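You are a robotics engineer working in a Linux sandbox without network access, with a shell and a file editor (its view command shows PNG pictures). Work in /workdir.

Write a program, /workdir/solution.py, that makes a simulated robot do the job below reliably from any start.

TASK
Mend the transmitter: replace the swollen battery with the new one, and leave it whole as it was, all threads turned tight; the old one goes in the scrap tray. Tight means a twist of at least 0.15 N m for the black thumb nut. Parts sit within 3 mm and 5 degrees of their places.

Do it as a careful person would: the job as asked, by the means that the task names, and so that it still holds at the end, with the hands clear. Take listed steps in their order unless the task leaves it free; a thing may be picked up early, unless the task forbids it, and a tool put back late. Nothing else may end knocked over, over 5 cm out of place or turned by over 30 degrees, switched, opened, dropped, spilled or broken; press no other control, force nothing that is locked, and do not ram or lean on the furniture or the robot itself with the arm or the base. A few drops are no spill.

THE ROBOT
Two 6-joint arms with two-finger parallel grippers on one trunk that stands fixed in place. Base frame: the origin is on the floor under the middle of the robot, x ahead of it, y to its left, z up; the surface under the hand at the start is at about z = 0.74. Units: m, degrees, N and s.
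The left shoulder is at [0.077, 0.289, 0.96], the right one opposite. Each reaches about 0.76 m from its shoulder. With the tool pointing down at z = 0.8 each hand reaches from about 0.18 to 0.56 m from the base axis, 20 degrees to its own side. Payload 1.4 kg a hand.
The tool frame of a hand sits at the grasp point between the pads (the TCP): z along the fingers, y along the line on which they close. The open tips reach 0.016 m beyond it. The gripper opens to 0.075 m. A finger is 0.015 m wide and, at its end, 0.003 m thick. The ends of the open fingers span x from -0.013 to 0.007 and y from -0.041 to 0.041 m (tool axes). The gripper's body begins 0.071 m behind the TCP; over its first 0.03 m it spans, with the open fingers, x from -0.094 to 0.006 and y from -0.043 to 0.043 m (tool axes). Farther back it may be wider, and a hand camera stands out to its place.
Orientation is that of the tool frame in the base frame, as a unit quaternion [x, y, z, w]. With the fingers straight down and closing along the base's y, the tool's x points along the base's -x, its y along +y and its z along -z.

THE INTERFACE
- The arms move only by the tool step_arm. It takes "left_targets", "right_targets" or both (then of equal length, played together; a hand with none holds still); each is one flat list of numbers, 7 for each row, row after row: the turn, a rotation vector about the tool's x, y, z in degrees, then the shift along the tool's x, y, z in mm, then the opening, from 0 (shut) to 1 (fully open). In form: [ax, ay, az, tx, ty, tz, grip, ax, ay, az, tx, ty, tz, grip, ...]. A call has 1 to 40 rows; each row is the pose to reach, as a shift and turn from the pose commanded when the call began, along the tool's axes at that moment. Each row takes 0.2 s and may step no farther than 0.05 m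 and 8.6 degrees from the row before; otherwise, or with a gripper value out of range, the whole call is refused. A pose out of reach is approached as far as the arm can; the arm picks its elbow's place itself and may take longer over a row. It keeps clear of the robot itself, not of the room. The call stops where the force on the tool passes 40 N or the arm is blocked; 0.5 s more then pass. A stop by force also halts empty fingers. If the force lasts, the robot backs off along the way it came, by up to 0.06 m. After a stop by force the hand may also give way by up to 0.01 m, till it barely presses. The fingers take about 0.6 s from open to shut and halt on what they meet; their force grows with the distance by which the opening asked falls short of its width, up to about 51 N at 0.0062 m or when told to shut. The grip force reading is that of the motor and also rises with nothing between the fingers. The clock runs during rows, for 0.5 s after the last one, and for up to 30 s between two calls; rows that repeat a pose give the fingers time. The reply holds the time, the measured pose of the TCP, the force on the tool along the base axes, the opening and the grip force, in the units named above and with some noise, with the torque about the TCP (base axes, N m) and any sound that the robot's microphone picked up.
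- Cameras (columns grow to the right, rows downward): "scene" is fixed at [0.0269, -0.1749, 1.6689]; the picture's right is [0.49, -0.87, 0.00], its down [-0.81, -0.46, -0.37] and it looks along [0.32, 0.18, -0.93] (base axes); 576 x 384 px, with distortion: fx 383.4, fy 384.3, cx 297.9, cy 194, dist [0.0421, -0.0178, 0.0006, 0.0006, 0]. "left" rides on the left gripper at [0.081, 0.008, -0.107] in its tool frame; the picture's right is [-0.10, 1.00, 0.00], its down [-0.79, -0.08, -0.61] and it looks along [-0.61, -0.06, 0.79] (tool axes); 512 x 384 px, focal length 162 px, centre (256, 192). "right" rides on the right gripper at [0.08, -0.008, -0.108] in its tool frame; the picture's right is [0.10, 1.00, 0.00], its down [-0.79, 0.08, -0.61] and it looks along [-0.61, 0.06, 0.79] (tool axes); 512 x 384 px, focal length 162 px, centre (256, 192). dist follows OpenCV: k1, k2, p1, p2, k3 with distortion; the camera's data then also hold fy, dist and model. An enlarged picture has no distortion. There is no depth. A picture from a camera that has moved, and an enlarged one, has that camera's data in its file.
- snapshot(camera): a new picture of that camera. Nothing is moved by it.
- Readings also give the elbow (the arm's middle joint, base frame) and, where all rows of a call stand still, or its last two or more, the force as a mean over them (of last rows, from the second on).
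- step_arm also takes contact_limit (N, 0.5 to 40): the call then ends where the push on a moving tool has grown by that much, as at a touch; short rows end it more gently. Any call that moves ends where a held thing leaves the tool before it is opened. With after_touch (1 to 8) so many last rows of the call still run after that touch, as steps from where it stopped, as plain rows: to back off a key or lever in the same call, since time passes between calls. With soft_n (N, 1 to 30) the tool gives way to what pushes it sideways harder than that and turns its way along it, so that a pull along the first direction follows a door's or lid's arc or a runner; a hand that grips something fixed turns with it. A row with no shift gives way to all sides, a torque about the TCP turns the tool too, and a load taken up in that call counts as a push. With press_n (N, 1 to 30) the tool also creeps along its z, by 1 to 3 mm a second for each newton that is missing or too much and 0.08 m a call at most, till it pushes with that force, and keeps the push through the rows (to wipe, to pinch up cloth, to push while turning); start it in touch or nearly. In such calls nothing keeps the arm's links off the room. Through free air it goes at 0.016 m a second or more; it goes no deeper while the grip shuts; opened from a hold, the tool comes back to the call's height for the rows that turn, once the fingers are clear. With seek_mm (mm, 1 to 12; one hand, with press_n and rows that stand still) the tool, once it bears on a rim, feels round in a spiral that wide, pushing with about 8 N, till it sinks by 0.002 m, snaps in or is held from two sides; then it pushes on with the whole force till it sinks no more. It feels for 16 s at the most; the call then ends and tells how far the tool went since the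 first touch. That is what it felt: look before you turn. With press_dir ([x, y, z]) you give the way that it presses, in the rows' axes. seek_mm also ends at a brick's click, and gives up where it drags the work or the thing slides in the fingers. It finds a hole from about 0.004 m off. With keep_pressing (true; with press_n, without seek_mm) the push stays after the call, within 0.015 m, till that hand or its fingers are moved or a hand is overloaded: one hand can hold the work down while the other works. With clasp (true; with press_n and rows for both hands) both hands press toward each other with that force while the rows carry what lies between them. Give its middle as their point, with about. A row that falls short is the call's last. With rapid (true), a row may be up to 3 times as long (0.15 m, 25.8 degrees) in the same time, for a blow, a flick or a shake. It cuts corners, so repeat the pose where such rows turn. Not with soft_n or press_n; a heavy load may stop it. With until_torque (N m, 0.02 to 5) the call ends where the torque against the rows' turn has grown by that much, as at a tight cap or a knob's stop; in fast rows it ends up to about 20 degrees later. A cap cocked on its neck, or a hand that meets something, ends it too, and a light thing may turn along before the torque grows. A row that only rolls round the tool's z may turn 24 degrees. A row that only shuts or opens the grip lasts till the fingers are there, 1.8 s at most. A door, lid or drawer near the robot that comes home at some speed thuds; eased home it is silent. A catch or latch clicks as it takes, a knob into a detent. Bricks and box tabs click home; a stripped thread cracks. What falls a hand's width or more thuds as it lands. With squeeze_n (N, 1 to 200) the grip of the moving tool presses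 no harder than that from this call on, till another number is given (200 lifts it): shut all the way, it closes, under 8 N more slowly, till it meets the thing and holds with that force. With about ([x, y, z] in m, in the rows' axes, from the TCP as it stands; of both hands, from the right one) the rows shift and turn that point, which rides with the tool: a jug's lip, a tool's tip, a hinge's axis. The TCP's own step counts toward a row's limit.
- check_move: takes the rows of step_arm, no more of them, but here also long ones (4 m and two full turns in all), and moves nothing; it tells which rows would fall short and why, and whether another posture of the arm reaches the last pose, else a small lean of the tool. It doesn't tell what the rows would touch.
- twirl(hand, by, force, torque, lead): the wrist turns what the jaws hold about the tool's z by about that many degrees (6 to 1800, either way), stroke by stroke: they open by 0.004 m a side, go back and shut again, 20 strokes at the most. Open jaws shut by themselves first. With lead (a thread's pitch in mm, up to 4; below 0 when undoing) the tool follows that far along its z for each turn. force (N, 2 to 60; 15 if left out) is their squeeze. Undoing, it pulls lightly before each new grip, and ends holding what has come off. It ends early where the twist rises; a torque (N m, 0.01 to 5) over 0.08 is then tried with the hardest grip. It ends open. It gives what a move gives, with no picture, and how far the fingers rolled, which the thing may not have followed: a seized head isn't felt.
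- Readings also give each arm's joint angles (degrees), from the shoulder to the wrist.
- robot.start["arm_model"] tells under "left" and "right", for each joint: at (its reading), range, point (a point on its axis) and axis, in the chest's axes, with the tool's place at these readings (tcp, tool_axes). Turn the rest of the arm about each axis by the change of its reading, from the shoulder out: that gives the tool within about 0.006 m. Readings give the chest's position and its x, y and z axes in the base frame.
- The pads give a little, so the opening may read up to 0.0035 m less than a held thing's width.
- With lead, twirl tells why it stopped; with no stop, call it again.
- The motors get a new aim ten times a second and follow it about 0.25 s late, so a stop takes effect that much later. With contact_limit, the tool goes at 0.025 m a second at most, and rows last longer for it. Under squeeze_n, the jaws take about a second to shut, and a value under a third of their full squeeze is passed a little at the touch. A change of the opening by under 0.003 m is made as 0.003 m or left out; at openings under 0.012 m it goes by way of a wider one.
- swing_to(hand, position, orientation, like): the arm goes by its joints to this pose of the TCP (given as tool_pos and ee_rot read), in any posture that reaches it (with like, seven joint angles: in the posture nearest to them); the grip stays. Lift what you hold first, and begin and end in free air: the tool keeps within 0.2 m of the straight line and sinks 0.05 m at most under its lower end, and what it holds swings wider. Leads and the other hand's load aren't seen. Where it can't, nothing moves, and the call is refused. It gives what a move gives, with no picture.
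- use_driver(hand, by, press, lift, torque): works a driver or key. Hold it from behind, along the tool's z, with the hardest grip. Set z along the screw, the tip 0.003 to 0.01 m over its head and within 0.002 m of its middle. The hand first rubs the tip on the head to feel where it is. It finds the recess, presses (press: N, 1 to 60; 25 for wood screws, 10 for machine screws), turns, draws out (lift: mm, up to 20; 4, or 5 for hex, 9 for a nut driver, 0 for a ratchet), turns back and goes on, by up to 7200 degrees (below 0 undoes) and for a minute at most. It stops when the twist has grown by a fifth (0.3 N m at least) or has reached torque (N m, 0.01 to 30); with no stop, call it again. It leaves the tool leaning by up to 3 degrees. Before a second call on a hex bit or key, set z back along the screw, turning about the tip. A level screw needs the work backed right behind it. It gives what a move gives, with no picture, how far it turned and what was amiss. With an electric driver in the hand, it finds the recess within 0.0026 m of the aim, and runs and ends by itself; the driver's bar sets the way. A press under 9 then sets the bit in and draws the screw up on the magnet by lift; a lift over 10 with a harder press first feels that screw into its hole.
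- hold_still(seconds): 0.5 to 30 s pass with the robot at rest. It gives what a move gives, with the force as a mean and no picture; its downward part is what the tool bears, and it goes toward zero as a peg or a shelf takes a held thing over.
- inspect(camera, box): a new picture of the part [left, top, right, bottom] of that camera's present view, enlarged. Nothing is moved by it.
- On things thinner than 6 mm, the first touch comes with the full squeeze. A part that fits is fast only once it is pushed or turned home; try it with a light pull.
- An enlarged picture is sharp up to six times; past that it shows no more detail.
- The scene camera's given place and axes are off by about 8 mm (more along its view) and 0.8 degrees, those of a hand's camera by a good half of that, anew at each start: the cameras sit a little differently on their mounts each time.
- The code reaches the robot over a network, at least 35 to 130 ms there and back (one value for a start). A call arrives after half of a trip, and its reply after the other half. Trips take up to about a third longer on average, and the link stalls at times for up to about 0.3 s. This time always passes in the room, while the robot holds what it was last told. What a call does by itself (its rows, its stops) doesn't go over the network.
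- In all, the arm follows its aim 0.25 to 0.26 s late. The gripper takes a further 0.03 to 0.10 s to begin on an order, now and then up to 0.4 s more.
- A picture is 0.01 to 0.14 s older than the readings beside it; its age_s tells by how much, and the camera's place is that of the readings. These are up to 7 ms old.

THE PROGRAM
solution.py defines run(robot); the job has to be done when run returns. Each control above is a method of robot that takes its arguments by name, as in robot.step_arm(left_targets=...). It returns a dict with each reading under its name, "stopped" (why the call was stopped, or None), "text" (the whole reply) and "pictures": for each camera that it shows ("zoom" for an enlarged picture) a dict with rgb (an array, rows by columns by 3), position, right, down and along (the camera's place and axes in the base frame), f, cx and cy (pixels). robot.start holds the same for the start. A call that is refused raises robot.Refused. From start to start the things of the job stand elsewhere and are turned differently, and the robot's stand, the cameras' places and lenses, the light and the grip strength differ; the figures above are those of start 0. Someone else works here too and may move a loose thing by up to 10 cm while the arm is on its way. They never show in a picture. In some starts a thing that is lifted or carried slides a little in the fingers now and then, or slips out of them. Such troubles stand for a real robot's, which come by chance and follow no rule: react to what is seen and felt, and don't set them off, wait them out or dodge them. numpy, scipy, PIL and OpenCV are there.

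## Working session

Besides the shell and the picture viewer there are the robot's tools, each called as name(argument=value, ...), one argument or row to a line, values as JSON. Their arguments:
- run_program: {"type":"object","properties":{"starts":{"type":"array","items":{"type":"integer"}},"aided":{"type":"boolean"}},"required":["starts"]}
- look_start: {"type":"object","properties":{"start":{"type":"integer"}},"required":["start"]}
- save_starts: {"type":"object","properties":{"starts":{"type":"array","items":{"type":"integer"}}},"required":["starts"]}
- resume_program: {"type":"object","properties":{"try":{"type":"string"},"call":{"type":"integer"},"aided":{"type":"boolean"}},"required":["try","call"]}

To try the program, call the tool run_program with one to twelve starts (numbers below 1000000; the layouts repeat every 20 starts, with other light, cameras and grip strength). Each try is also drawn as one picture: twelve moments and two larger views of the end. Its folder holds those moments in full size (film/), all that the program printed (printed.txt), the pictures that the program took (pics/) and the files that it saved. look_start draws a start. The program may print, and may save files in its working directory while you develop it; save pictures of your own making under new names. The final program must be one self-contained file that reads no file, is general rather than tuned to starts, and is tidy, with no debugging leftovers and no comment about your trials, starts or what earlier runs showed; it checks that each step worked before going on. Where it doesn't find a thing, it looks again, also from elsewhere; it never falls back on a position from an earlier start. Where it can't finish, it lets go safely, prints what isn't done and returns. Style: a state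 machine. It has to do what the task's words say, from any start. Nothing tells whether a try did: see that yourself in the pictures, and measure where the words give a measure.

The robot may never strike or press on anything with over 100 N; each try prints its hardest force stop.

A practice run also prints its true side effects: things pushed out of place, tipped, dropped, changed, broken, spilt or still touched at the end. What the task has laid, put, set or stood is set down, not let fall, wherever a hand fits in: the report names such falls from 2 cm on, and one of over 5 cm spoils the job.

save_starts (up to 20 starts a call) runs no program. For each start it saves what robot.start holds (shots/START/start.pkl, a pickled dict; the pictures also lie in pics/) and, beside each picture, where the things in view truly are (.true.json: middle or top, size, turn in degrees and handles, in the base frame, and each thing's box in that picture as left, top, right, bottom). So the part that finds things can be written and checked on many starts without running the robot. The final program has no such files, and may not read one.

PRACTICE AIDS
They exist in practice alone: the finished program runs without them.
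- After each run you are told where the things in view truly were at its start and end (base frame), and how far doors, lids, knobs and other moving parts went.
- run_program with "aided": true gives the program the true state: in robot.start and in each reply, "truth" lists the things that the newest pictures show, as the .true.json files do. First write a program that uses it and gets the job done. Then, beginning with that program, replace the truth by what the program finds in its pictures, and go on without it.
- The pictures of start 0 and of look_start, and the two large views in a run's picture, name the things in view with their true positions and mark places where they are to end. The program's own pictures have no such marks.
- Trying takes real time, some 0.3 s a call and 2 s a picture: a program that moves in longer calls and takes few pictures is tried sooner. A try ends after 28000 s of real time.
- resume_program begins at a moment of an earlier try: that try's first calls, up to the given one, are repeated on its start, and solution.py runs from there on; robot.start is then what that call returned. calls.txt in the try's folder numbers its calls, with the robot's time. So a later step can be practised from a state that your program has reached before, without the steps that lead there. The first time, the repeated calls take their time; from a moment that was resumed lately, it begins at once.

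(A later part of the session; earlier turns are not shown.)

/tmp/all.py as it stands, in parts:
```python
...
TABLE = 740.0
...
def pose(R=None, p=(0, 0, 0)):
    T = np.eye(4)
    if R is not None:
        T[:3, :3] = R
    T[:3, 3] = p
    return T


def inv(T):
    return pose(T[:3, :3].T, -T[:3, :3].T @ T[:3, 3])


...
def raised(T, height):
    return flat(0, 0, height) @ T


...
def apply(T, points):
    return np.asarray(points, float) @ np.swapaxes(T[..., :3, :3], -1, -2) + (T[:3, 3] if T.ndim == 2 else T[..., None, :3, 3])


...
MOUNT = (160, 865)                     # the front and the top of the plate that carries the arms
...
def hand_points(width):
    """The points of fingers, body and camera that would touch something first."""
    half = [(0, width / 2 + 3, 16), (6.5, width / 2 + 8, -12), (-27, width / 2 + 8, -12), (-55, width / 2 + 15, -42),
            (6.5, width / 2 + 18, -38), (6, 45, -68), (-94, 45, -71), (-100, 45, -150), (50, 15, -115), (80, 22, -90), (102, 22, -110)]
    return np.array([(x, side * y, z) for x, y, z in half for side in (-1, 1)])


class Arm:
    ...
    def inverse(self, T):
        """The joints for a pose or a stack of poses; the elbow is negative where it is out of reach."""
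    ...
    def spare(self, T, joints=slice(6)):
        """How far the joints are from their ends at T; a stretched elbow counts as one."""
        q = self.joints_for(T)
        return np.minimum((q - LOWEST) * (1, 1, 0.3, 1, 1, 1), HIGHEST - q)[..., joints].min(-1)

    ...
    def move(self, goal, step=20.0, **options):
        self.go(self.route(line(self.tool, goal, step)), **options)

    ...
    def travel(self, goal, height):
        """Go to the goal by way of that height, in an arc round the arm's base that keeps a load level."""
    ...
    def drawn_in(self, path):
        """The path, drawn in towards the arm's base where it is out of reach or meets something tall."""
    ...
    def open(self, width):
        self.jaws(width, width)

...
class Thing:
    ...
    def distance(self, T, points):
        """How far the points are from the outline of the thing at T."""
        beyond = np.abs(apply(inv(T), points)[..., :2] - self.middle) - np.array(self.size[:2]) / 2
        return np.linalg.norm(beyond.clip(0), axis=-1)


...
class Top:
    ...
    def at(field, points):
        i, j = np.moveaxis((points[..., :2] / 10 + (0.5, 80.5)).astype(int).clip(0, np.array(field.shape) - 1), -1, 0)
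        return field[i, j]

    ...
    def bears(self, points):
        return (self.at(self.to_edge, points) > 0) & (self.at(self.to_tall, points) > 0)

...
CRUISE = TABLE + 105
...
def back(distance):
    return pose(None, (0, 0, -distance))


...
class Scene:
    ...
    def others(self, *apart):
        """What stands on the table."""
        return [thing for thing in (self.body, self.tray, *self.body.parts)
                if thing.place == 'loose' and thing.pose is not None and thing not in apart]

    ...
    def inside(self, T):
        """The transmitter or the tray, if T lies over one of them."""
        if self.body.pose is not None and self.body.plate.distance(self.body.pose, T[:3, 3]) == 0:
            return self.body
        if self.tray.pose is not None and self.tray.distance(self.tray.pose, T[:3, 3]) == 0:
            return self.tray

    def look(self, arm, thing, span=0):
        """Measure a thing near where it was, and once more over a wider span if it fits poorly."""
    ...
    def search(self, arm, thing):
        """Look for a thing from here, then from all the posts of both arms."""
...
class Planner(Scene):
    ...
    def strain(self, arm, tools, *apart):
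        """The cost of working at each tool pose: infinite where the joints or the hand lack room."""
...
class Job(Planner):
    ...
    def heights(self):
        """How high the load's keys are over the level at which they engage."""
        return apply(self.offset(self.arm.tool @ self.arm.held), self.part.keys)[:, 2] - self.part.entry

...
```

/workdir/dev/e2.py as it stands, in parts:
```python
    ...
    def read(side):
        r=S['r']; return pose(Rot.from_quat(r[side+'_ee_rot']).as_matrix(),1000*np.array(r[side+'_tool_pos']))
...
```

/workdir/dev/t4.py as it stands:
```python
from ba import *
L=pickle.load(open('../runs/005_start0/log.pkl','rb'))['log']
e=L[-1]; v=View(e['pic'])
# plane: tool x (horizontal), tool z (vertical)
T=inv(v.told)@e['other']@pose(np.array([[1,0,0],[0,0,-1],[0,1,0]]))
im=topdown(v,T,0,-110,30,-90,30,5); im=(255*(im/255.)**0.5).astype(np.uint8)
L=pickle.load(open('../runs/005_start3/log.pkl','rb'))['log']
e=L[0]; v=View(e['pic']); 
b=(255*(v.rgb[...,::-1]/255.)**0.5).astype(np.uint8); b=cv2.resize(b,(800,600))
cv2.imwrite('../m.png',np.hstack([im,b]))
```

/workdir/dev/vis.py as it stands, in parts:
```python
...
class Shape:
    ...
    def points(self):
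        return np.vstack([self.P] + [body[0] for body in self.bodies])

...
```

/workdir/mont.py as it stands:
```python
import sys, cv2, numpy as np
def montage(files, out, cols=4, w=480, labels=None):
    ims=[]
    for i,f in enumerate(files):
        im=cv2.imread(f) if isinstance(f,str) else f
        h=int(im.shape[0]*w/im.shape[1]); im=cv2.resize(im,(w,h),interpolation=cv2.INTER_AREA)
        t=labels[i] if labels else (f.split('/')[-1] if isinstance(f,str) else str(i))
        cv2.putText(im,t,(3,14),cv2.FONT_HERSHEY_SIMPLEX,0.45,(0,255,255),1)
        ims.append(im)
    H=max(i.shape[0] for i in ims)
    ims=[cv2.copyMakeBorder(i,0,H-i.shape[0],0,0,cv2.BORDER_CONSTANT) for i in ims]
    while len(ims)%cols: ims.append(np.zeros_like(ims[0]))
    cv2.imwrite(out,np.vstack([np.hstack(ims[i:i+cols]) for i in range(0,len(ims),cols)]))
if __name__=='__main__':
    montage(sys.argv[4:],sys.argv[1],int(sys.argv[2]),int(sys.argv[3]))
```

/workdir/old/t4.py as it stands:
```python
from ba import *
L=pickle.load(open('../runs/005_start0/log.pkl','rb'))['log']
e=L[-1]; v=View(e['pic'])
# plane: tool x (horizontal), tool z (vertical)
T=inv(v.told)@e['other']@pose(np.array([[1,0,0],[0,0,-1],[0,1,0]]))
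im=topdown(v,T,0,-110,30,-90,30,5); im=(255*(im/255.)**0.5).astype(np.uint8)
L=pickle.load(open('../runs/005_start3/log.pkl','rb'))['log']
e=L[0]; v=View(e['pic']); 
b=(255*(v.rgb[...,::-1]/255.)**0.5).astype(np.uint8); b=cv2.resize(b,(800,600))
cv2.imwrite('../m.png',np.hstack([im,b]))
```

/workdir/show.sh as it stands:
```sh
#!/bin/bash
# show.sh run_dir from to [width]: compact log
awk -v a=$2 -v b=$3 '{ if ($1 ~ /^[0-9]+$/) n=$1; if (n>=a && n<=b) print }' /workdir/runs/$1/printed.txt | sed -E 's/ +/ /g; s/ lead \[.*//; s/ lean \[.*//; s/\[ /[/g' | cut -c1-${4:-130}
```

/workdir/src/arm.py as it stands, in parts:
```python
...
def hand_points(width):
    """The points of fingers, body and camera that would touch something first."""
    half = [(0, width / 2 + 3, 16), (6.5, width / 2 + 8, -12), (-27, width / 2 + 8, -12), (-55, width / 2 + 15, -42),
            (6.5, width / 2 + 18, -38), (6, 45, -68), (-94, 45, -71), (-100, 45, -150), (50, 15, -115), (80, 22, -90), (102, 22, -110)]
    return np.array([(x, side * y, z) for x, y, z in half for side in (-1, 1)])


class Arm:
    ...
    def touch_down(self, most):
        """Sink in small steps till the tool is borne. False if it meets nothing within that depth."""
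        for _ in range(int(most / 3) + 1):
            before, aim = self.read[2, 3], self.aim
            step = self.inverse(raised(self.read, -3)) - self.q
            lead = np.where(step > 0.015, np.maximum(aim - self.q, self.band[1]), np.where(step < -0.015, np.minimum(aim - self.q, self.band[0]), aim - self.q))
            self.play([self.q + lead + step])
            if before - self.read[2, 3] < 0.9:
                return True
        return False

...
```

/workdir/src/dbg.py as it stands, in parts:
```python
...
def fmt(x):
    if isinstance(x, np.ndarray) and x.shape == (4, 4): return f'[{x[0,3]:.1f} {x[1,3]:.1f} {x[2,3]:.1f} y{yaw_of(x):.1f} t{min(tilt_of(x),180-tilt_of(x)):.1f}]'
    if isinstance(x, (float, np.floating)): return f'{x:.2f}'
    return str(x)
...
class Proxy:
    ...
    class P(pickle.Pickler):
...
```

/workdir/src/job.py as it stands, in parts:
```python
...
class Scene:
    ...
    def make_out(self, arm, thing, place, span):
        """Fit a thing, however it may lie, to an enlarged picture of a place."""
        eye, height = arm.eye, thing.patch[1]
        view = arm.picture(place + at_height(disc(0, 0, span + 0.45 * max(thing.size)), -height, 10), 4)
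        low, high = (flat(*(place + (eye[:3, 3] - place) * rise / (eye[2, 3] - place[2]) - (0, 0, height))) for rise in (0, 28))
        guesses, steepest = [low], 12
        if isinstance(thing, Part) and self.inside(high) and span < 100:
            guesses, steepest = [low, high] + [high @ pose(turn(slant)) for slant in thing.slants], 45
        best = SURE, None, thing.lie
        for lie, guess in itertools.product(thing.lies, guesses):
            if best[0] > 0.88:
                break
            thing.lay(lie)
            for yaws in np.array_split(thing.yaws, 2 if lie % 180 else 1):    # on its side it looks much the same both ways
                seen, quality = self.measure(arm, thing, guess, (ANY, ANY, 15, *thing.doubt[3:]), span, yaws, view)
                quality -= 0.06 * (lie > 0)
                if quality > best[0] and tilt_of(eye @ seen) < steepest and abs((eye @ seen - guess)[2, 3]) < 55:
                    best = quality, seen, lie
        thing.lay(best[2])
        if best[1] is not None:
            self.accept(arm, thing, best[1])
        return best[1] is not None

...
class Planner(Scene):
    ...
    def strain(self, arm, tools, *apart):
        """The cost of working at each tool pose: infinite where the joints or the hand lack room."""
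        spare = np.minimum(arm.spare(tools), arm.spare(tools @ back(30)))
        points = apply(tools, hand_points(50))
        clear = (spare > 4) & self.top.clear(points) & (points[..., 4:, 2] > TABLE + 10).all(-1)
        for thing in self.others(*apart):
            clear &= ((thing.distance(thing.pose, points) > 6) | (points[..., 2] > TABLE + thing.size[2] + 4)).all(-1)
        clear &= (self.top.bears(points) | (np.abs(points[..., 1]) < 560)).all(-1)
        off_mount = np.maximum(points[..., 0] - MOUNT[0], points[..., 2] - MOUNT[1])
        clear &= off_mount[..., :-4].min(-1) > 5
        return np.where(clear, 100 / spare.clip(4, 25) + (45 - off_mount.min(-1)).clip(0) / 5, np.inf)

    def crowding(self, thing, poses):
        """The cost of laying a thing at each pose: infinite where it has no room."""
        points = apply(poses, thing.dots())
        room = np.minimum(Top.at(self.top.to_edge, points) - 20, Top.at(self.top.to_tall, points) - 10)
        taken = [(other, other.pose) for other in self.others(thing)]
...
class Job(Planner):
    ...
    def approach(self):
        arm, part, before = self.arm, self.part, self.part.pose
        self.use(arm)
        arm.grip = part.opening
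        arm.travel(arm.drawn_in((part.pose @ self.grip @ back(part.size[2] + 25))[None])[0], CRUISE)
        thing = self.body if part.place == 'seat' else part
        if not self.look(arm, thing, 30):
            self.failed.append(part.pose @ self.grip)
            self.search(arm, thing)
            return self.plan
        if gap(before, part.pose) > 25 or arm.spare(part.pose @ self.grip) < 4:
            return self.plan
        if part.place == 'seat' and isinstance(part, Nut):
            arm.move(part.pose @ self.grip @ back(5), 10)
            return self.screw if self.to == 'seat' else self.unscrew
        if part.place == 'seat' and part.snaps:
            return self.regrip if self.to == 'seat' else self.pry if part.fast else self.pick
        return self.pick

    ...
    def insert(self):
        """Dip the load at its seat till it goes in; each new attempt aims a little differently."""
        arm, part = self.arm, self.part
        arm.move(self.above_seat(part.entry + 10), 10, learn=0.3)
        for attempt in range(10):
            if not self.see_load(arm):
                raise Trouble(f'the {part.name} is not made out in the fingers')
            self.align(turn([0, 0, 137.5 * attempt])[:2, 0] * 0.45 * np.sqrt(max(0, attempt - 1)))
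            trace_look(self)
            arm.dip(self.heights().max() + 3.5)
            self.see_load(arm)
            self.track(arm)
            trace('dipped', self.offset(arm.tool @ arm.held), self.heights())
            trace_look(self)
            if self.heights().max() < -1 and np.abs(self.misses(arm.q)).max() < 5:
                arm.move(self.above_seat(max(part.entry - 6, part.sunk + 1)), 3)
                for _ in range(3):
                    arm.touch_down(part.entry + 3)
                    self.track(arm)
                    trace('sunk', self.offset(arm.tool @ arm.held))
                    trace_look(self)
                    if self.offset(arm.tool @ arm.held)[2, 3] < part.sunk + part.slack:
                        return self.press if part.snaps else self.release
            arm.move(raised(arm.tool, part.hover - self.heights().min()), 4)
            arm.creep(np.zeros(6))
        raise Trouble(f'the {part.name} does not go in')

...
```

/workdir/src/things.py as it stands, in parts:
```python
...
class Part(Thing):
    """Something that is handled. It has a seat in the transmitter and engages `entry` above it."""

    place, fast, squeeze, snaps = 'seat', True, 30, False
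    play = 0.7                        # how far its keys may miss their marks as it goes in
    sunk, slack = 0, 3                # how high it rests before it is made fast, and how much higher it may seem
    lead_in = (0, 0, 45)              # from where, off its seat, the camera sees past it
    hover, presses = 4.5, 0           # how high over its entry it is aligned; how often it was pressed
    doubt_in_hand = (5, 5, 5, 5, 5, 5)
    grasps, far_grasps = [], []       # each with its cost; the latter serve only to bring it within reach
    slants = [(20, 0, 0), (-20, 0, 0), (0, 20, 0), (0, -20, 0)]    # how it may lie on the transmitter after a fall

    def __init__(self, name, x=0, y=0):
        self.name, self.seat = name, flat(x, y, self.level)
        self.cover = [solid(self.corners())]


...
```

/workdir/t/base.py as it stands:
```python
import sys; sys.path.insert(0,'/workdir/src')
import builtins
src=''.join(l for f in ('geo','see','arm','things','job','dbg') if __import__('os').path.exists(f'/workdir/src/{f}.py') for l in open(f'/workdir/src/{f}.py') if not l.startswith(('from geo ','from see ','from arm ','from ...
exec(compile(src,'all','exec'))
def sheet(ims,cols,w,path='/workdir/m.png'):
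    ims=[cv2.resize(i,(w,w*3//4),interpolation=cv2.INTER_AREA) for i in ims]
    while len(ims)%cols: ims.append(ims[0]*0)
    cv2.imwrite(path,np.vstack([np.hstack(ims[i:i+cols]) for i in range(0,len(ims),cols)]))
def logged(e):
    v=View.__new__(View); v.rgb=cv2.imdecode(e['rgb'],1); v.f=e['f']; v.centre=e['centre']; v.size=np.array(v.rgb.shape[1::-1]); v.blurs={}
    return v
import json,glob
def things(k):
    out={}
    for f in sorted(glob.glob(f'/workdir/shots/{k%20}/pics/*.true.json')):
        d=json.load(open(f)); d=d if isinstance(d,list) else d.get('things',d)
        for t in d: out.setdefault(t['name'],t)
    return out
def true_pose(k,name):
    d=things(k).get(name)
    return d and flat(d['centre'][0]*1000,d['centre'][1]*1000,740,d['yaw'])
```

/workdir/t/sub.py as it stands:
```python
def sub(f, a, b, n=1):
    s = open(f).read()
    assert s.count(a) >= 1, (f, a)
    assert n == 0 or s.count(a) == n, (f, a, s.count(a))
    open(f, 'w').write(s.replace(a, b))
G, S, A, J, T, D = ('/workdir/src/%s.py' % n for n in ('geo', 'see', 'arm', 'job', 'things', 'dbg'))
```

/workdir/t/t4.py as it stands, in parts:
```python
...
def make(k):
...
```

run_program(
  starts=[0],
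  aided=true,
)

```text
start 0: the program ran to its end; ended at 4 s after 48 calls; force stops 0; side effects: none; picture: runs/031_start0/film.png
truly, at the start (base frame, m): transmitter housing middle [0.392, 0.073, 0.766], turned -52.0 degrees; screen board middle [0.362, 0.05, 0.774], turned -52.0 degrees; orange key pad middle [0.337, 0.03, 0.776], turned -52.0 degrees; white face plate middle [0.362, 0.05, 0.785], turned -52.0 degrees; new battery middle [0.463, -0.201, 0.749], turned 60.0 degrees; black thumb nut middle [0.293, 0.074, 0.786], turned -52.0 degrees; black thumb nut middle [0.369, -0.024, 0.786], turned -52.0 degrees; blue stick knob middle [0.339, 0.105, 0.79], turned -52.0 degrees; blue stick knob middle [0.411, 0.014, 0.79], turned -52.0 degrees; scrap top [0.285, -0.22, 0.744], turned -90.0 degrees; scrap tray middle [0.285, -0.22, 0.754], turned -90.0 degrees; leaflet middle [0.682, 0.009, 0.873], turned -95.0 degrees
truly, at the end (base frame, m): transmitter housing middle [0.392, 0.073, 0.766], turned -52.0 degrees; screen board middle [0.362, 0.05, 0.774], turned -52.0 degrees; orange key pad middle [0.337, 0.03, 0.776], turned -52.0 degrees; white face plate middle [0.362, 0.05, 0.785], turned -52.0 degrees; new battery middle [0.463, -0.201, 0.749], turned 60.0 degrees; black thumb nut middle [0.293, 0.074, 0.786], turned -52.0 degrees; black thumb nut middle [0.369, -0.024, 0.786], turned -52.0 degrees; blue stick knob middle [0.339, 0.105, 0.79], turned -52.0 degrees; blue stick knob middle [0.411, 0.014, 0.79], turned -52.0 degrees; scrap top [0.285, -0.22, 0.744], turned -90.0 degrees; scrap tray middle [0.285, -0.22, 0.754], turned -90.0 degrees; leaflet middle [0.682, 0.009, 0.873], turned -95.0 degrees
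.  78.  97.  58.  77.] 
-25 15 230 row ('29', "the arm would meet the robot's body") tipz 760 off [  9.   9. -23. -16. -10. -10.] spare 20.0
-25 15 260 row ('29', "the arm would meet the robot's body") tipz 760 off [ 19.  32.  -4.  14. -10. -10.] spare 26.0
-25 15 290 row ('32', "the arm would meet the robot's body") tipz 745 off [49. 62. 26. 44.  2. 20.] spare 31.0
-25 15 320 ok off [79. 92. 56. 74. 32. 50.] 
-25 28 230 row ('23', "the arm would meet the robot's body") tipz 790 off [ 17.  17. -19. -19. -12. -12.] spare 18.0
-25 28 260 row ('23', "the arm would meet the robot's body") tipz 790 off [ 17.  17. -18.   0. -12. -12.] spare 22.0
-25 28 290 row ('24', "the arm would meet the robot's body") tipz 785 off [ 28.  41.  12.  30. -15.   4.] spare 26.0
-25 28 320 ok off [58. 71. 42. 60. 15. 34.] 
-25 42 230 row ('16', "the arm would meet the robot's body") tipz 825 off [ 24.  24. -15. -15. -15. -15.] spare 19.0
-25 42 260 row ('16', "the arm would meet the robot's body") tipz 825 off [ 24.  24. -15.  -9. -15. -15.] spare 21.0
-25 42 290 row ('16', "the arm would meet the robot's body") tipz 825 off [ 24.  24.   3.  21. -15.  -6.] spare 24.0
-25 42 320 row ('18', "the arm would meet the robot's body") tipz 815 off [41. 53. 33. 51.  6. 24.] spare 26.0
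40 0 230 ok off [41. 22. 23. -5.  6.  1.] every row is in reach
40 0 260 ok off [71. 52. 53. 25. 36.  8.] 
40 0 290 ok off [101.  82.  83.  55.  66.  38.] 
40 0 320 ok off [131. 112. 113.  85.  96.  68.] 
40 15 230 row ('29', "the arm would meet the robot's body") tipz 760 off [ 17.   9.   4. -23. -10. -10.] spare 18.0
40 15 260 row ('31', "the arm would meet the robot's body") tipz 750 off [ 47.  27.  34.   6.  14. -15.] spare 23.0
40 15 290 ok off [77. 57. 64. 36. 44. 15.] 
40 15 320 ok off [107.  87.  94.  66.  74.  45.] 
40 28 230 row ('1', "the arm would meet the robot's body") tipz 900 off [127. 127.  91.  91.  98.  98.] spare 29.0
40 28 260 row ('23', "the arm would meet the robot's body") tipz 790 off [ 29.  17.  22.  -6.  -0. -12.] spare 14.0
40 28 290 ok off [59. 39. 52. 24. 30.  2.] 
40 28 320 ok off [89. 69. 82. 54. 60. 32.] 
40 42 230 row ('1', "the arm would meet the robot's body") tipz 900 off [99. 99. 60. 60. 60. 60.] spare 19.0
40 42 260 row ('16', "the arm would meet the robot's body") tipz 825 off [ 24.  24.  14. -14.  -9. -15.] spare 6.0
40 42 290 row ('17', "the arm would meet the robot's body") tipz 820 off [44. 25. 44. 16. 21. -7.] spare 10.0
40 42 320 ok off [74. 55. 74. 46. 51. 23.]
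```

```bash
cd /workdir && ./show.sh 030_start16 759 797 170 | grep -v "truth black thumb nut \[311"; python3 mont.py m.png 3 495 $(ls runs/030_start16/fit_07[6-9]*.jpg | awk 'NR==1||NR==2||NR==3||NR==5||NR==6||NR==7||NR==8||NR==12||NR==13')
```

```text
 759 fit thumb nut q=0.98 d [6.7 4.4 -0.2] [-0. -0. -0.] at [567.6 259.8 740.8 y-29.9 t0.1]
 759 == pick t=907 cpu=50 thumb nut seat
 760 . l t908 [569.9 259.8 780.0 y-89.7 t0.6] F [-3.9 -0.1 1.1] Mz 0.02 w37.7
 761 fit thumb nut q=0.97 d [0.7 0.5 0.3] [-0. 0. 0.] at [568.4 259.9 741.0 y-29.9 t0.1]
 762 . l t910 [571.9 259.5 778.3 y-89.6 t0.6] F [-3.1 0.5 0.4] Mz 0.0 w37.7
 763 . l t911 [572.8 259.6 778.2 y-89.7 t0.9] F [-2.3 -0.1 -0.1] Mz 0.0 w37.7
 764 . l t912 [567.5 259.3 776.3 y-90.0 t0.3] F [0.9 -0.3 0. ] Mz 0.01 w37.7
 765 . l t913 [572.6 259.4 766.9 y-90.0 t0.8] F [0. 0.3 0.7] Mz 0.01 w37.7
 766 . l t915 [571.0 259.4 763.6 y-90.0 t0.3] F [-2.5 -0.5 0.5] Mz 0.0 w37.7
 767 . l t916 [570.8 260.3 763.5 y-89.9 t0.3] F [-0.1 0. 0.6] Mz 0.03 w37.7
 768 . l t917 [567.6 260.2 760.2 y-89.8 t0.6] F [-2.4 -0.2 1.2] Mz 0.02 w37.7
 769 . l t918 [568.3 260.3 759.6 y-89.8 t0.4] F [-1.3 -0.8 0.1] Mz -0.01 w37.7
 770 . l t919 [566.7 260.1 758.8 y-89.9 t0.8] F [4. 0. 0.1] Mz 0.02 w22.0
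 771 fit thumb nut q=0.88 d [1.2 -1.9 -0. ] [0. 0. -3.] at [566.5 257.9 742.8 y-32.9 t0.8]
 771 == lift t=919 cpu=51 thumb nut seat
 772 . l t921 [567.0 260.4 777.7 y-89.9 t1.2] F [1.1 0.5 -1.5] Mz -0.01 w22.0
 773 fit thumb nut q=0.75 d [-0.6 -0.2 0. ] [0. -0.1 -0. ] at [566.2 258.3 761.8 y-32.9 t1.0]
 773 == carry t=921 cpu=51 thumb nut seat
 774 . l t925 [386.2 103.3 835.0 y-138.0 t0.9] F [1.4 -0.8 0.1] Mz 0.02 w22.0
 775 fit thumb nut q=0.84 d [-0.1 0.2 0.3] [-0. -0. 0.] at [384.3 102.6 819.4 y-81.0 t0.8]
 776 fit transmitter q=1.00 d [4.5 -5.4 -1.6] [-0.9 -0.6 -0.1] at [379.8 167.3 738.4 y-51.1 t1.0]
 776 == insert t=925 cpu=51 thumb nut seat
 777 . l t927 [386.9 97.5 817.9 y-138.0 t0.4] F [2. -1.2 0.1] Mz -0.02 w22.0
 778 fit thumb nut q=0.80 d [0.1 -0.2 -0.4] [0. -0. 0.] at [385.0 96.6 801.9 y-81.0 t0.3]
 779 fit track q=0.98 d [-0. -0.2 0.1] [-0.1 -0. 0.2] at [380.1 168.9 740.1 y-50.9 t0.1]
 779 align [-2.8 -1.8 22.7 y0.0 t0.3] miss [-6.7 -3.7] h [9.7]
 780 . l t928 [389.6 98.1 813.0 y-137.8 t0.4] F [-1.7 0.9 0.2] Mz -0.03 w22.0
 781 . l t929 [389.7 97.9 813.2 y-137.8 t0.4] F [1.1 -0.5 -0.6] Mz 0.03 w22.0
 782 fit track q=0.97 d [-0.5 1.2 -0. ] [-0. -0. 0.2] at [380.8 170.1 740.0 y-50.7 t0.0]
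 782 align [-0.9 -0.8 18.2 y-0.0 t0.4] miss [-3.1 -1.8] h [5.2]
 783 . l t930 [391.4 97.5 812.3 y-137.2 t0.8] F [2.3 -1.2 -0.6] Mz 0.0 w22.0
 784 fit track q=0.97 d [0.3 -0.5 -0.3] [0. -0. -0.] at [380.6 169.6 739.7 y-50.7 t0.0]
 784 align [0.3 0.9 17.6 y-0.0 t0.8] miss [-1.5 0. ] h [4.6]
 785 . l t931 [391.6 96.8 812.5 y-137.1 t0.7] F [0.5 -0.3 0.5] Mz -0.02 w22.0
 786 fit track q=0.97 d [0.1 -0.2 -0.2] [-0. -0. -0.] at [380.4 169.4 739.8 y-50.7 t0.0]
 786 align [0.9 0.8 17.6 y-0.0 t0.7] miss [-1. -0.1] h [4.6]
 787 . l t932 [392.0 96.4 812.4 y-136.6 t0.8] F [1.5 -0.8 1.7] Mz -0.05 w22.0
 788 fit track q=0.97 d [0.2 -0. -0. ] [0. -0. -0.] at [380.5 169.3 740.0 y-50.7 t0.0]
 788 align [1.4 0.9 17.4 y-0.0 t0.9] miss [-0.4 0.1] h [4.4]
 truth black thumb nut [392. 95. 800.] yaw 35.0 tilt 1 rel [63. -34.6 60. ]
 790 . l t933 [391.7 96.3 812.3 y-136.8 t0.9] F [1.4 -0.7 2.2] Mz -0.02 w22.0
 791 . l t934 [392.0 96.8 812.2 y-136.7 t0.8] F [0.5 0.5 2.3] Mz -0.01 w22.0
 792 . l t934 [391.8 96.5 812.2 y-136.8 t0.8] F [2. -0.5 3. ] Mz -0.04 w22.0
 793 . l t935 [391.6 96.4 812.1 y-136.8 t0.8] F [-0.1 0.7 3.2] Mz -0.01 w22.0
 794 fit thumb nut q=0.86 d [0.1 0. -0.1] [0. -0. -3.] at [390.0 95.5 796.0 y-82.8 t0.8]
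 795 fit track q=0.96 d [-0.3 -0.1 -0.1] [0. 0.1 -0.2] at [380.3 169.4 739.9 y-50.9 t0.1]
 795 dipped [1.5 1.0 17.1 y-0.0 t0.8] [4.1]
 truth black thumb nut [392. 95. 800.] yaw 35.0 tilt 0 rel [63. -34.6 60. ]
 797 . l t936 [391.7 96.5 812.4 y-136.8 t0.8] F [1.5 0.2 4.3] Mz 0.04 w22.0
```

View /workdir/m.png

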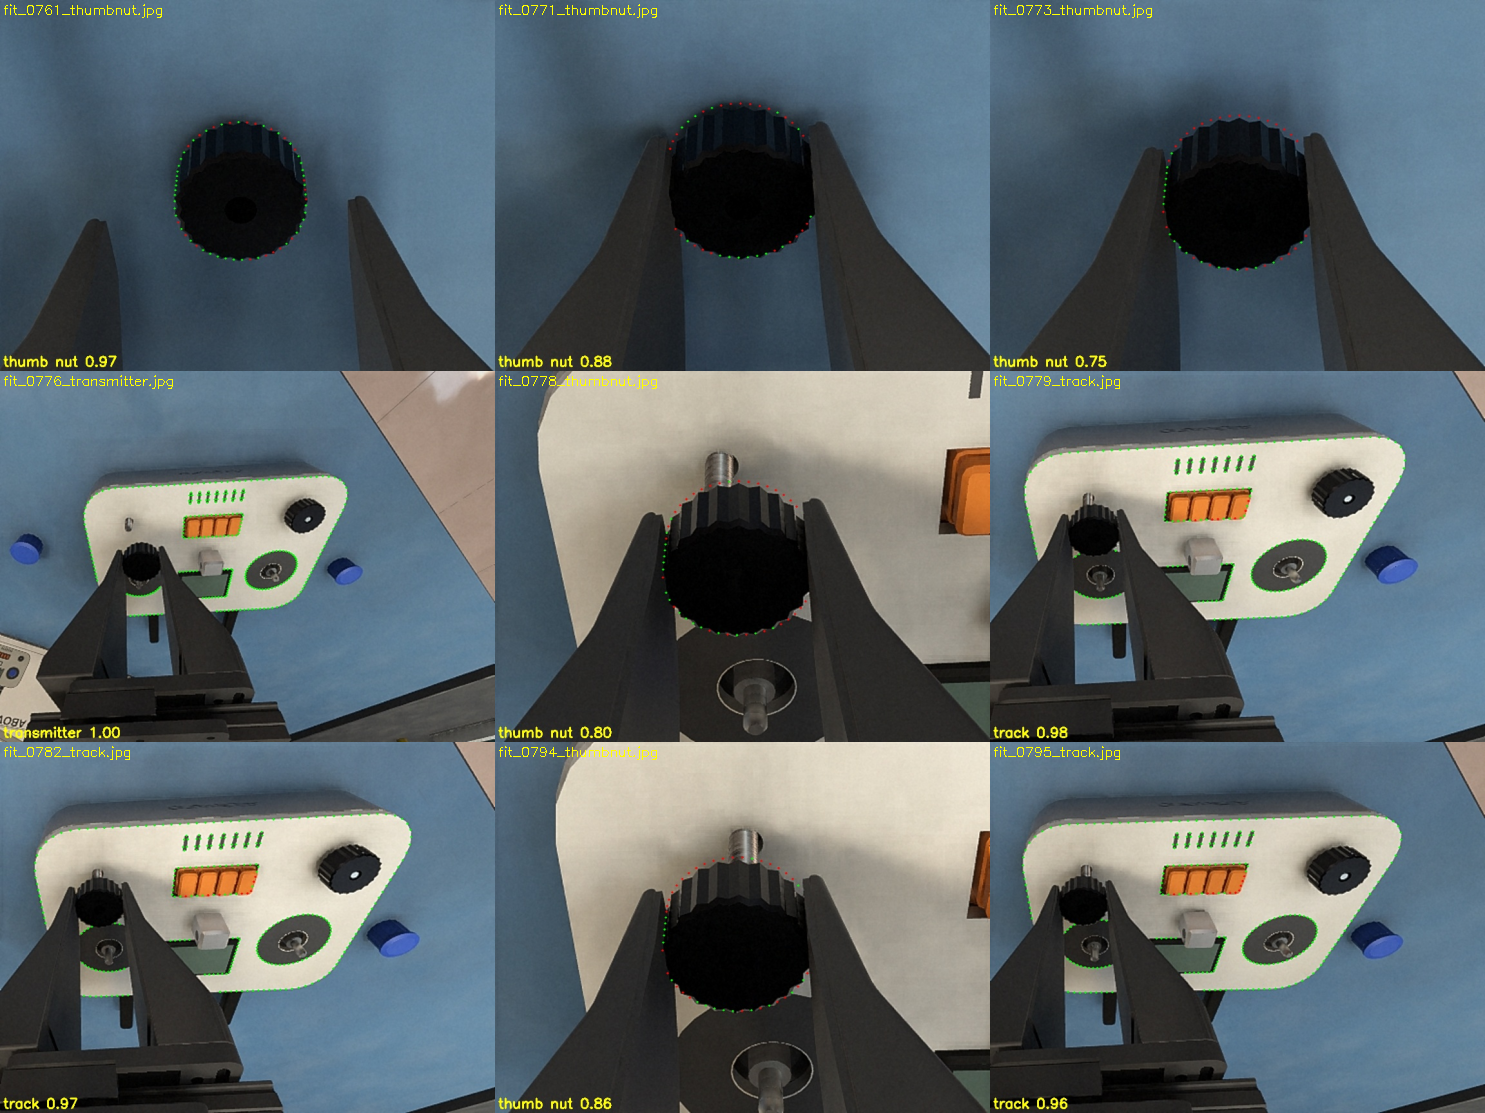

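```bash
cd /workdir && cat > /tmp/e.py <<'EOF'
exec(open('/workdir/t/sub.py').read())
sub(A, "(80, 22, -90), (102, 22, -110)]", "(80, 22, -90), (108, 22, -110)]")
sub(A, '''        for _ in range(int(most / 3) + 1):
            before, aim = self.read[2, 3], self.aim
            step = self.inverse(raised(self.read, -3)) - self.q
''', '''        heights = [np.inf, self.read[2, 3]]
        for _ in range(int(most / 3) + 2):
            aim, step = self.aim, self.inverse(raised(self.read, -3)) - self.q
''')
sub(A, '''            if before - self.read[2, 3] < 0.9:
                return True
''', '''            heights.append(self.read[2, 3])
            if heights[-3] - heights[-1] < 1.6:
                return True
''')
sub(J, '''        for thing in self.others(*apart):
            clear &= ((thing.distance(thing.pose, points) > 6) | (points[..., 2] > TABLE + thing.size[2] + 4)).all(-1)
        clear &= (self.top.bears(points) | (np.abs(points[..., 1]) < 560)).all(-1)
        off_mount = np.maximum(points[..., 0] - MOUNT[0], points[..., 2] - MOUNT[1])
        clear &= off_mount[..., :-4].min(-1) > 5
        return np.where(clear, 100 / spare.clip(4, 25) + (45 - off_mount.min(-1)).clip(0) / 5, np.inf)
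''', '''        clear &= (self.top.bears(points) | (np.abs(points[..., 1]) < 560)).all(-1)
        off_mount = np.maximum(points[..., 0] - MOUNT[0], points[..., 2] - MOUNT[1])
        clear &= (off_mount[..., :-4].min(-1) > 5) & (off_mount[..., -2:].min(-1) > -2)
        cost = 100 / spare.clip(4, 25) + (45 - off_mount.min(-1)).clip(0) / 5
        for thing in self.others(*apart):
            room = np.maximum(thing.distance(thing.pose, points) - 6, points[..., 2] - TABLE - thing.size[2] - 4).min(-1)
            cost = cost + np.where(room > 0, 0, 60 - 5 * room if isinstance(thing, Part) else np.inf)
        return np.where(clear, cost, np.inf)
''')
sub(J, "        if isinstance(thing, Part) and self.inside(high) and span < 100:\n", "        if isinstance(thing, Part) and thing.pose is not None and span < 100:\n")
sub(J, '''        arm.grip = part.opening
        arm.travel(arm.drawn_in((part.pose @ self.grip @ back(part.size[2] + 25))[None])[0], CRUISE)
        thing = self.body if part.place == 'seat' else part
        if not self.look(arm, thing, 30):
            self.failed.append(part.pose @ self.grip)
            self.search(arm, thing)
            return self.plan
''', '''        arm.grip = part.opening
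        self.failed.append(part.pose @ self.grip)
        arm.travel(arm.drawn_in((part.pose @ self.grip @ back(part.size[2] + 25))[None])[0], CRUISE)
        thing = self.body if part.place == 'seat' else part
        if not self.look(arm, thing, 30):
            self.search(arm, thing)
            return self.plan
        self.failed.pop()
''')
sub(J, '''            arm.move(raised(arm.tool, part.hover - self.heights().min()), 4)
''', '''            elif isinstance(part, Round) and 1.5 < self.heights()[0] < 7:    # it stands on its pin, so it is farther from the camera
                sight = (arm.tool @ arm.held - arm.eye)[:3, 3]
                arm.held = inv(arm.tool) @ pose(None, sight * (0.5 - self.heights()[0]) / sight[2]) @ arm.tool @ arm.held
            arm.move(raised(arm.tool, part.hover - self.heights().min()), 4)
''')
sub(T, "    slants = [(20, 0, 0), (-20, 0, 0), (0, 20, 0), (0, -20, 0)]    # how it may lie on the transmitter after a fall\n", "    slants = [(20, 0, 0), (-20, 0, 0), (0, 20, 0), (0, -20, 0)]    # how it may lean on something after a fall\n")
EOF
python3 /tmp/e.py && cd t && cat t4.py | head -40 && time python3 t4.py 2>&1 | tail -22 | cut -c1-200
```

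```text
# offline planning on the true layouts
from base import *
class R:
    Refused=KeyError; calls=0
def make(k):
    r=R(); r.start=pickle.load(open(f'/workdir/shots/{k}/start.pkl','rb')); j=Job(r)
    j.accept=None; b=j.body; b.pose=true_pose(k,'white face plate')
    for p in b.parts: p.pose=b.pose@p.seat
    b.new.pose=true_pose(k,'new battery'); j.tray.pose=true_pose(k,'scrap tray')
    C=Top.CELLS; near=min(200,j.tray.pose[0,3]-85)
    top=((C[...,0]>near)&(C[...,0]<850)&(C[...,1]>-500)&(C[...,1]<700)).astype(np.uint8)
    L=true_pose(k,'leaflet'); tall=np.zeros_like(top)
    if L is not None: P=np.abs(apply(inv(L),C)); tall=((P[...,0]<210)&(P[...,1]<97)).astype(np.uint8)
    j.top.to_edge,j.top.to_tall=(10*cv2.distanceTransform(f,cv2.DIST_L2,5).clip(0,90) for f in (top,1-tall))
    return j
ims=[]
for k in (map(int,sys.argv[1:]) if len(sys.argv)>1 else range(20)):
    j=make(k); b=j.body; print('----',k); t=time.time()
    try:
        j.worker,b.pose=j.workplace()
        for p in b.parts:
            if p.place=='seat': p.pose=b.pose@p.seat
        j.reserve()
        import contextlib
        for p in b.knobs+b.nuts+[b.plate,b.board]:
            with contextlib.redirect_stdout(io.StringIO()): a,g,to,goals=j.choose(p,'table')
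            p.pose=p.spot if p.spot is not None else goals[0][j.puts(a,p,to,goals,g).argmin()]; p.place='loose'; p.spot=None
        for p,to in ((b.old,'tray'),(b.new,'seat')):
            for leg in range(3):
                a,g,t2,goals=j.choose(p,to); p.pose=goals[0][j.puts(a,p,t2,goals,g).argmin()]; p.place='loose' if t2=='table' else t2
                if t2==to: break
                print('     relay',fmt(p.pose))
    except Trouble as e: print('TROUBLE',e)
    print('   cpu',round(time.time()-t,1)); ims.append(draw_map(j,3)[60:])
h=[np.hstack((ims+[ims[0]*0]*3)[i:i+3]) for i in range(0,len(ims),3)]; cv2.imwrite('/workdir/m.png',np.vstack(h))
---- 16
   0 labour [np.float64(inf), np.float64(inf)]
   0 workplace 33.37 left [368.0 146.0 740.0 y-35.0 t0.0]
   0 plan swollen battery tray 16.18 right [-0.0 -6.5 22.0 y-90.0 t24.0] tray
   0 plan new battery seat 33.71 left [0.0 6.5 22.0 y90.0 t24.0] seat
   cpu 4.2
---- 17
   0 labour [np.float64(4.0), np.float64(inf)]
   0 plan swollen battery tray 13.12 left [-0.0 -0.0 21.0 y-90.0 t0.0] tray
   0 plan new battery seat 18.94 left [0.0 3.3 21.9 y-90.0 t12.0] seat
   cpu 1.4
---- 18
   0 labour [np.float64(4.0), np.float64(inf)]
   0 plan swollen battery tray 12.34 left [0.0 3.3 21.9 y-90.0 t12.0] tray
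   0 plan new battery seat 22.07 left [0.0 3.3 21.9 y-90.0 t12.0] seat
   cpu 1.8
---- 19
   0 labour [np.float64(inf), np.float64(inf)]
   0 workplace 46.95 left [362.0 170.0 740.0 y-28.0 t0.0]
   0 plan swollen battery tray 17.42 right [-0.0 -6.5 22.0 y-90.0 t24.0] tray
   0 plan new battery seat 25.09 right [-0.0 -6.5 22.0 y-90.0 t24.0] seat
   cpu 2.5
real	0m48.165s
user	0m45.631s
sys	0m1.433s
```

```bash
cd /workdir && cat > /tmp/e.py <<'EOF'
exec(open('/workdir/t/sub.py').read())
sub(J, '''            elif isinstance(part, Round) and 1.5 < self.heights()[0] < 7:    # it stands on its pin, so it is farther from the camera
                sight = (arm.tool @ arm.held - arm.eye)[:3, 3]
                arm.held = inv(arm.tool) @ pose(None, sight * (0.5 - self.heights()[0]) / sight[2]) @ arm.tool @ arm.held
''', '''            sight, error = (arm.tool @ arm.held - arm.eye)[:3, 3], self.heights()[0] - 0.5
            if isinstance(part, Round) and 1 < abs(error) < 6:    # it stands on its pin, which shows how far it is from the camera
                arm.held = inv(arm.tool) @ pose(None, -sight * error / sight[2]) @ arm.tool @ arm.held
''')
EOF
python3 /tmp/e.py && cd t && python3 t4.py 2>&1 | grep -E "^----|TROUBLE|relay|plan" | sed -E 's/ +0 plan //; s/ \[.*\] / /; s/ battery//' | tr '\n' ';' | sed 's/----/\n/g'
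```

```text
 0;swollen tray 12.12 right tray;new seat 35.82 right table;     relay [280.0 -80.0 740.0 y180.0 t0.0];new seat 14.55 left seat;
 1;swollen tray 24.68 left tray;new seat 23.27 left seat;
 2;swollen tray 29.88 left table;     relay [320.0 40.0 740.0 y-120.0 t0.0];swollen tray 8.98 right tray;new seat 19.14 left seat;
 3;swollen tray 14.76 left tray;new seat 62.59 right table;     relay [340.0 -20.0 740.0 y-60.0 t0.0];new seat 12.74 left seat;
 4;swollen tray 31.00 left table;     relay [320.0 20.0 740.0 y-120.0 t0.0];swollen tray 8.14 right tray;new seat 43.44 right table;     relay [360.0 20.0 740.0 y-90.0 t0.0];new seat 15.90 left seat;
 5;swollen tray 10.84 left tray;new seat 45.57 right table;     relay [280.0 60.0 740.0 y180.0 t0.0];new seat 15.71 left seat;
 6;swollen tray 28.79 left table;     relay [320.0 40.0 740.0 y-120.0 t0.0];swollen tray 8.47 right tray;new seat 42.57 right table;     relay [360.0 -20.0 740.0 y-60.0 t0.0];new seat 14.40 left seat;
 7;swollen tray 19.12 left tray;new seat 32.86 left table;     relay [420.0 100.0 740.0 y-30.0 t0.0];new seat 12.27 left seat;
 8;swollen tray 10.31 left tray;new seat 39.68 right table;     relay [280.0 -140.0 740.0 y180.0 t0.0];new seat 17.47 left seat;
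 9;swollen tray 16.31 left tray;new seat 14.97 left seat;
 10;swollen tray 11.99 right tray;new seat 42.86 right table;     relay [400.0 -80.0 740.0 y120.0 t0.0];new seat 16.70 left seat;
 11;swollen tray 24.56 left tray;new seat 19.30 left seat;
 12;swollen tray 15.00 left tray;new seat 34.22 right table;     relay [320.0 -20.0 740.0 y-60.0 t0.0];new seat 12.40 left seat;
 13;swollen tray 8.99 left tray;new seat 24.95 left seat;
 14;swollen tray 12.43 left tray;TROUBLE no way is seen to bring the new to the seat;
 15;swollen tray 10.72 right tray;new seat 36.98 right seat;
 16;swollen tray 16.18 right tray;new seat 33.71 left seat;
 17;swollen tray 13.12 left tray;new seat 18.94 left seat;
 18;swollen tray 12.34 left tray;new seat 22.07 left seat;
 19;swollen tray 17.42 right tray;new seat 25.09 right seat;
```

```bash
cd /workdir && ./show.sh 030_start6 314 345 150 | grep -v " \. " | head -30;  ./show.sh 030_start14 249 256 150 | head -20; ./show.sh 030_start3 281 286 150 | head -20
```

```text
 truth new battery [557. -89. 749.] yaw -59.0 tilt 0 rel [201.3 213.6 9. ]
 truth swollen battery [402. 160. 755.] yaw -105.0 tilt 0 rel [0.9 -0.6 15. ]
carry: the swollen battery has left the fingers
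 315 == recover t=465 cpu=17 swollen battery table
 317 == find t=468 cpu=17 swollen battery table
 319 fit swollen battery q=0.95 d [-29.3 11. 7.1] [0.6 -0.3 -110.7] at [404.6 160.0 747.1 y-110.7 t0.6]
 322 fit swollen battery q=0.99 d [-27.9 10.1 6.8] [-0. 0.9 -110.5] at [405.2 166.3 746.8 y-110.5 t0.8]
 322 == plan t=470 cpu=19 swollen battery table
 322 plan swollen battery tray 25.04 left [-0.0 -32.7 18.9 y-90.0 t42.0] tray
 322 == approach t=470 cpu=19 swollen battery tray
 324 fit swollen battery q=0.90 d [4.9 4.1 -6.2] [2.4 3. 2.2] at [407.3 160.4 740.5 y-108.3 t3.8]
 324 == pick t=475 cpu=19 swollen battery tray
 326 fit swollen battery q=0.65 d [0.9 4.1 -0.4] [-0.4 0. 0.3] at [410.9 158.2 740.2 y-108.0 t3.7]
 327 fit swollen battery q=0.67 d [0.9 0.7 0.3] [-0.2 0.4 0.1] at [407.6 159.2 740.8 y-108.2 t4.1]
pick: the fingers have missed the swollen battery
 334 == recover t=485 cpu=19 swollen battery tray
 338 fit transmitter q=1.00 d [-3.2 -0.4 -0.3] [0. -0. 0.3] at [405.1 164.5 739.7 y-110.1 t0.0]
 338 == find t=491 cpu=20 swollen battery tray
 340 fit swollen battery q=0.97 d [-28.1 10.2 7.1] [-0.2 1. -110.1] at [404.6 165.0 747.1 y-110.1 t0.8]
 343 fit swollen battery q=0.98 d [-28. 10.5 7.4] [-0.2 0.8 -110.1] at [404.7 165.4 747.4 y-110.1 t0.7]
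 343 == plan t=494 cpu=21 swollen battery tray
 343 plan swollen battery tray 30.37 left [-0.0 -0.0 21.0 y-90.0 t0.0] table
 343 == approach t=494 cpu=22 swollen battery table
 345 fit swollen battery q=0.91 d [2.9 0.4 -0.8] [1.2 0.4 0.1] at [404.2 162.6 746.6 y-110.0 t0.8]
 345 == pick t=498 cpu=22 swollen battery table
 249 . l t387 [435.3 487.7 843.5 y120.0 t19.8] F [-0.8 -1.4 -0.2] Mz 0.04 w0.0
 truth white face plate [453. 436. 771.] yaw -142.0 tilt 18 rel [-70.4 -108.4 31. ]
carry: the face plate has left the fingers
 250 == recover t=387 cpu=24 face plate table
 251 . l t388 [434.9 487.8 842.4 y120.0 t19.8] F [0.5 0.2 -0.1] Mz 0.0 w50.4
 252 . l t389 [434.2 487.1 843.1 y120.1 t19.8] F [0.8 0.3 -1. ] Mz 0.0 w50.4
 252 == find t=389 cpu=24 face plate table
 254 fit face plate q=1.00 d [1.6 -10.4 21.7] [7.4 -23.1 -144.4] at [452.6 430.9 761.7 y-146.0 t18.2]
 255 fit face plate q=0.21 d [31.3 -12.4 2.4] [-7.1 3. -49.6] at [470.9 467.8 742.4 y-49.7 t7.5]
 256 fit face plate q=0.38 d [-8.1 -128.1 -11.7] [-0.6 1.2 112.5] at [431.5 352.2 728.3 y112.6 t1.1]
 281 . l t407 [346.0 399.7 844.7 y-161.9 t0.5] F [1.5 0.9 -0.5] Mz 0.01 w0.0
 truth screen board [353. 329. 763.] yaw -99.0 tilt 22 rel [-97.3 -155. 23. ]
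carry: the screen board has left the fingers
 282 == recover t=407 cpu=18 screen board table
 283 . l t408 [346.0 399.7 844.7 y-161.9 t0.5] F [1.8 0.9 0.1] Mz -0.02 w50.1
 284 . l t409 [345.0 399.4 844.9 y-161.9 t0.4] F [-0.4 -0.6 -1.3] Mz 0.02 w50.1
 284 == find t=409 cpu=18 screen board table
 286 fit screen board q=0.91 d [-13.8 9. 14.5] [-19.5 -14.1 -99.9] at [348.2 334.8 754.5 y-100.9 t21.1]
```

```bash
cd /workdir/t && cat > t23.py <<'EOF'
exec(open('t4.py').read().split('ims=[]')[0])
for k in (14,3,15):
    j=make(k); b=j.body; p=b.new
    print(k, fmt(p.pose), true_pose(k,'leaflet') is not None and fmt(true_pose(k,'leaflet')))
    for arm in j.arms:
        for grip,c in p.grasps+p.far_grasps:
            T=p.pose@grip; sp=min(arm.spare(T),arm.spare(T@back(30))); P=apply(T,hand_points(50))
            if sp>-3: print(arm.side,fmt(grip),'spare %.1f'%sp,'tall',j.top.at(j.top.to_tall,P).min(),'strain',j.strain(arm,T,p), 'low %.0f'%(P[4:,2].min()-740))
EOF
python3 t23.py; grep -E "plan new|FOUND" ../runs/0[12]*_start14/printed.txt | cut -c1-150
```

```text
14 [651.0 25.0 740.0 y104.0 t0.0] False
left [-0.0 29.6 19.8 y90.0 t37.0] spare -1.4 tall 900.0 strain inf low 43
left [-0.0 32.7 18.9 y90.0 t42.0] spare 5.1 tall 900.0 strain inf low 28
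right [-0.0 29.6 19.8 y90.0 t37.0] spare -0.6 tall 900.0 strain inf low 43
right [-0.0 32.7 18.9 y90.0 t42.0] spare 8.8 tall 900.0 strain inf low 28
3 [597.0 -78.0 740.0 y-121.0 t0.0] [630.0 213.0 740.0 y-85.0 t0.0]
left [-0.0 -22.7 20.4 y-90.0 t33.0] spare -0.7 tall 10.0 strain inf low 45
left [-0.0 -29.6 19.8 y-90.0 t37.0] spare 9.0 tall 0.0 strain inf low 43
left [-0.0 -32.7 18.9 y-90.0 t42.0] spare 13.6 tall 10.0 strain inf low 28
right [-0.0 -6.5 22.0 y-90.0 t24.0] spare -1.3 tall 20.0 strain inf low 44
right [-0.0 -3.3 21.9 y90.0 t12.0] spare -2.1 tall 10.0 strain inf low 28
right [-0.0 -15.5 21.1 y-90.0 t28.0] spare 4.4 tall 10.0 strain inf low 44
right [-0.0 -22.7 20.4 y-90.0 t33.0] spare 9.3 tall 10.0 strain inf low 45
right [-0.0 -29.6 19.8 y-90.0 t37.0] spare 11.8 tall 0.0 strain inf low 43
right [-0.0 -32.7 18.9 y-90.0 t42.0] spare 13.8 tall 10.0 strain inf low 28
right [3.8 -3.3 24.0 y-92.9 t18.4] spare 6.5 tall 40.0 strain 15.451847829201016 low 33
right [3.5 -6.5 23.8 y-96.1 t27.6] spare 13.9 tall 40.0 strain 7.215020901946203 low 37
15 [632.0 -226.0 740.0 y-125.0 t0.0] [652.0 127.0 740.0 y-84.0 t0.0]
right [-0.0 -6.5 22.0 y-90.0 t24.0] spare 4.6 tall 57.938 strain 21.668761881453452 low 44
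right [-0.0 -15.5 21.1 y-90.0 t28.0] spare 10.2 tall 56.0 strain 9.771408936711042 low 44
right [-0.0 -22.7 20.4 y-90.0 t33.0] spare 13.9 tall 61.968998 strain 7.17786325362335 low 45
right [-0.0 -29.6 19.8 y-90.0 t37.0] spare 16.3 tall 61.968998 strain 6.12217920193995 low 43
right [-0.0 -32.7 18.9 y-90.0 t42.0] spare 18.4 tall 50.0 strain 5.432165807012198 low 28
right [3.8 -3.3 24.0 y-92.9 t18.4] spare 5.4 tall 84.0 strain 18.544259310062944 low 33
right [3.5 -6.5 23.8 y-96.1 t27.6] spare 14.8 tall 71.937996 strain 6.773347333943633 low 37
../runs/023_start14/printed.txt:  23 FOUND transmitter [508.7 301.0 740.0 y-139.6 t0.0]
../runs/023_start14/printed.txt:  23 FOUND scrap tray [444.5 -17.7 732.5 y105.4 t1.2]
../runs/023_start14/printed.txt:  23 FOUND new battery [625.3 6.5 739.4 y99.1 t0.6]
../runs/023_start14/printed.txt:  49 FOUND transmitter [508.1 301.3 740.0 y-139.5 t0.0]
../runs/023_start14/printed.txt:  49 FOUND scrap tray [445.3 -18.0 732.7 y105.5 t1.3]
../runs/023_start14/printed.txt:  49 FOUND new battery [624.3 5.6 739.6 y98.9 t0.7]
../runs/024_start14/printed.txt:  23 FOUND transmitter [508.1 301.0 740.0 y-139.6 t0.0]
../runs/024_start14/printed.txt:  23 FOUND scrap tray [444.6 -17.7 732.8 y105.4 t1.3]
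../runs/024_start14/printed.txt:  23 FOUND new battery [624.3 5.6 739.4 y98.9 t0.7]
../runs/024_start14/printed.txt: 297 plan new battery seat 57.65 right [-0.0 32.7 18.9 y90.0 t42.0] table
../runs/024_start14/printed.txt: 300 plan new battery seat 62.85 right [-0.0 32.7 18.9 y90.0 t42.0] table
../runs/024_start14/printed.txt: 317 plan new battery seat 19.13 left [-0.0 -6.5 22.0 y-90.0 t24.0] seat
../runs/028_start14/printed.txt:  23 FOUND transmitter [508.4 301.1 740.0 y-139.6 t0.0]
../runs/028_start14/printed.txt:  23 FOUND scrap tray [439.9 -14.0 740.0 y106.3 t0.0]
../runs/028_start14/printed.txt:  23 FOUND new battery [624.6 6.4 739.5 y99.0 t0.8]
../runs/029_start14/printed.txt:  23 FOUND transmitter [508.7 300.8 740.0 y-139.6 t0.0]
../runs/029_start14/printed.txt:  23 FOUND scrap tray [440.0 -14.1 740.0 y106.3 t0.0]
../runs/029_start14/printed.txt:  23 FOUND new battery [623.9 6.7 739.9 y99.0 t0.8]
```

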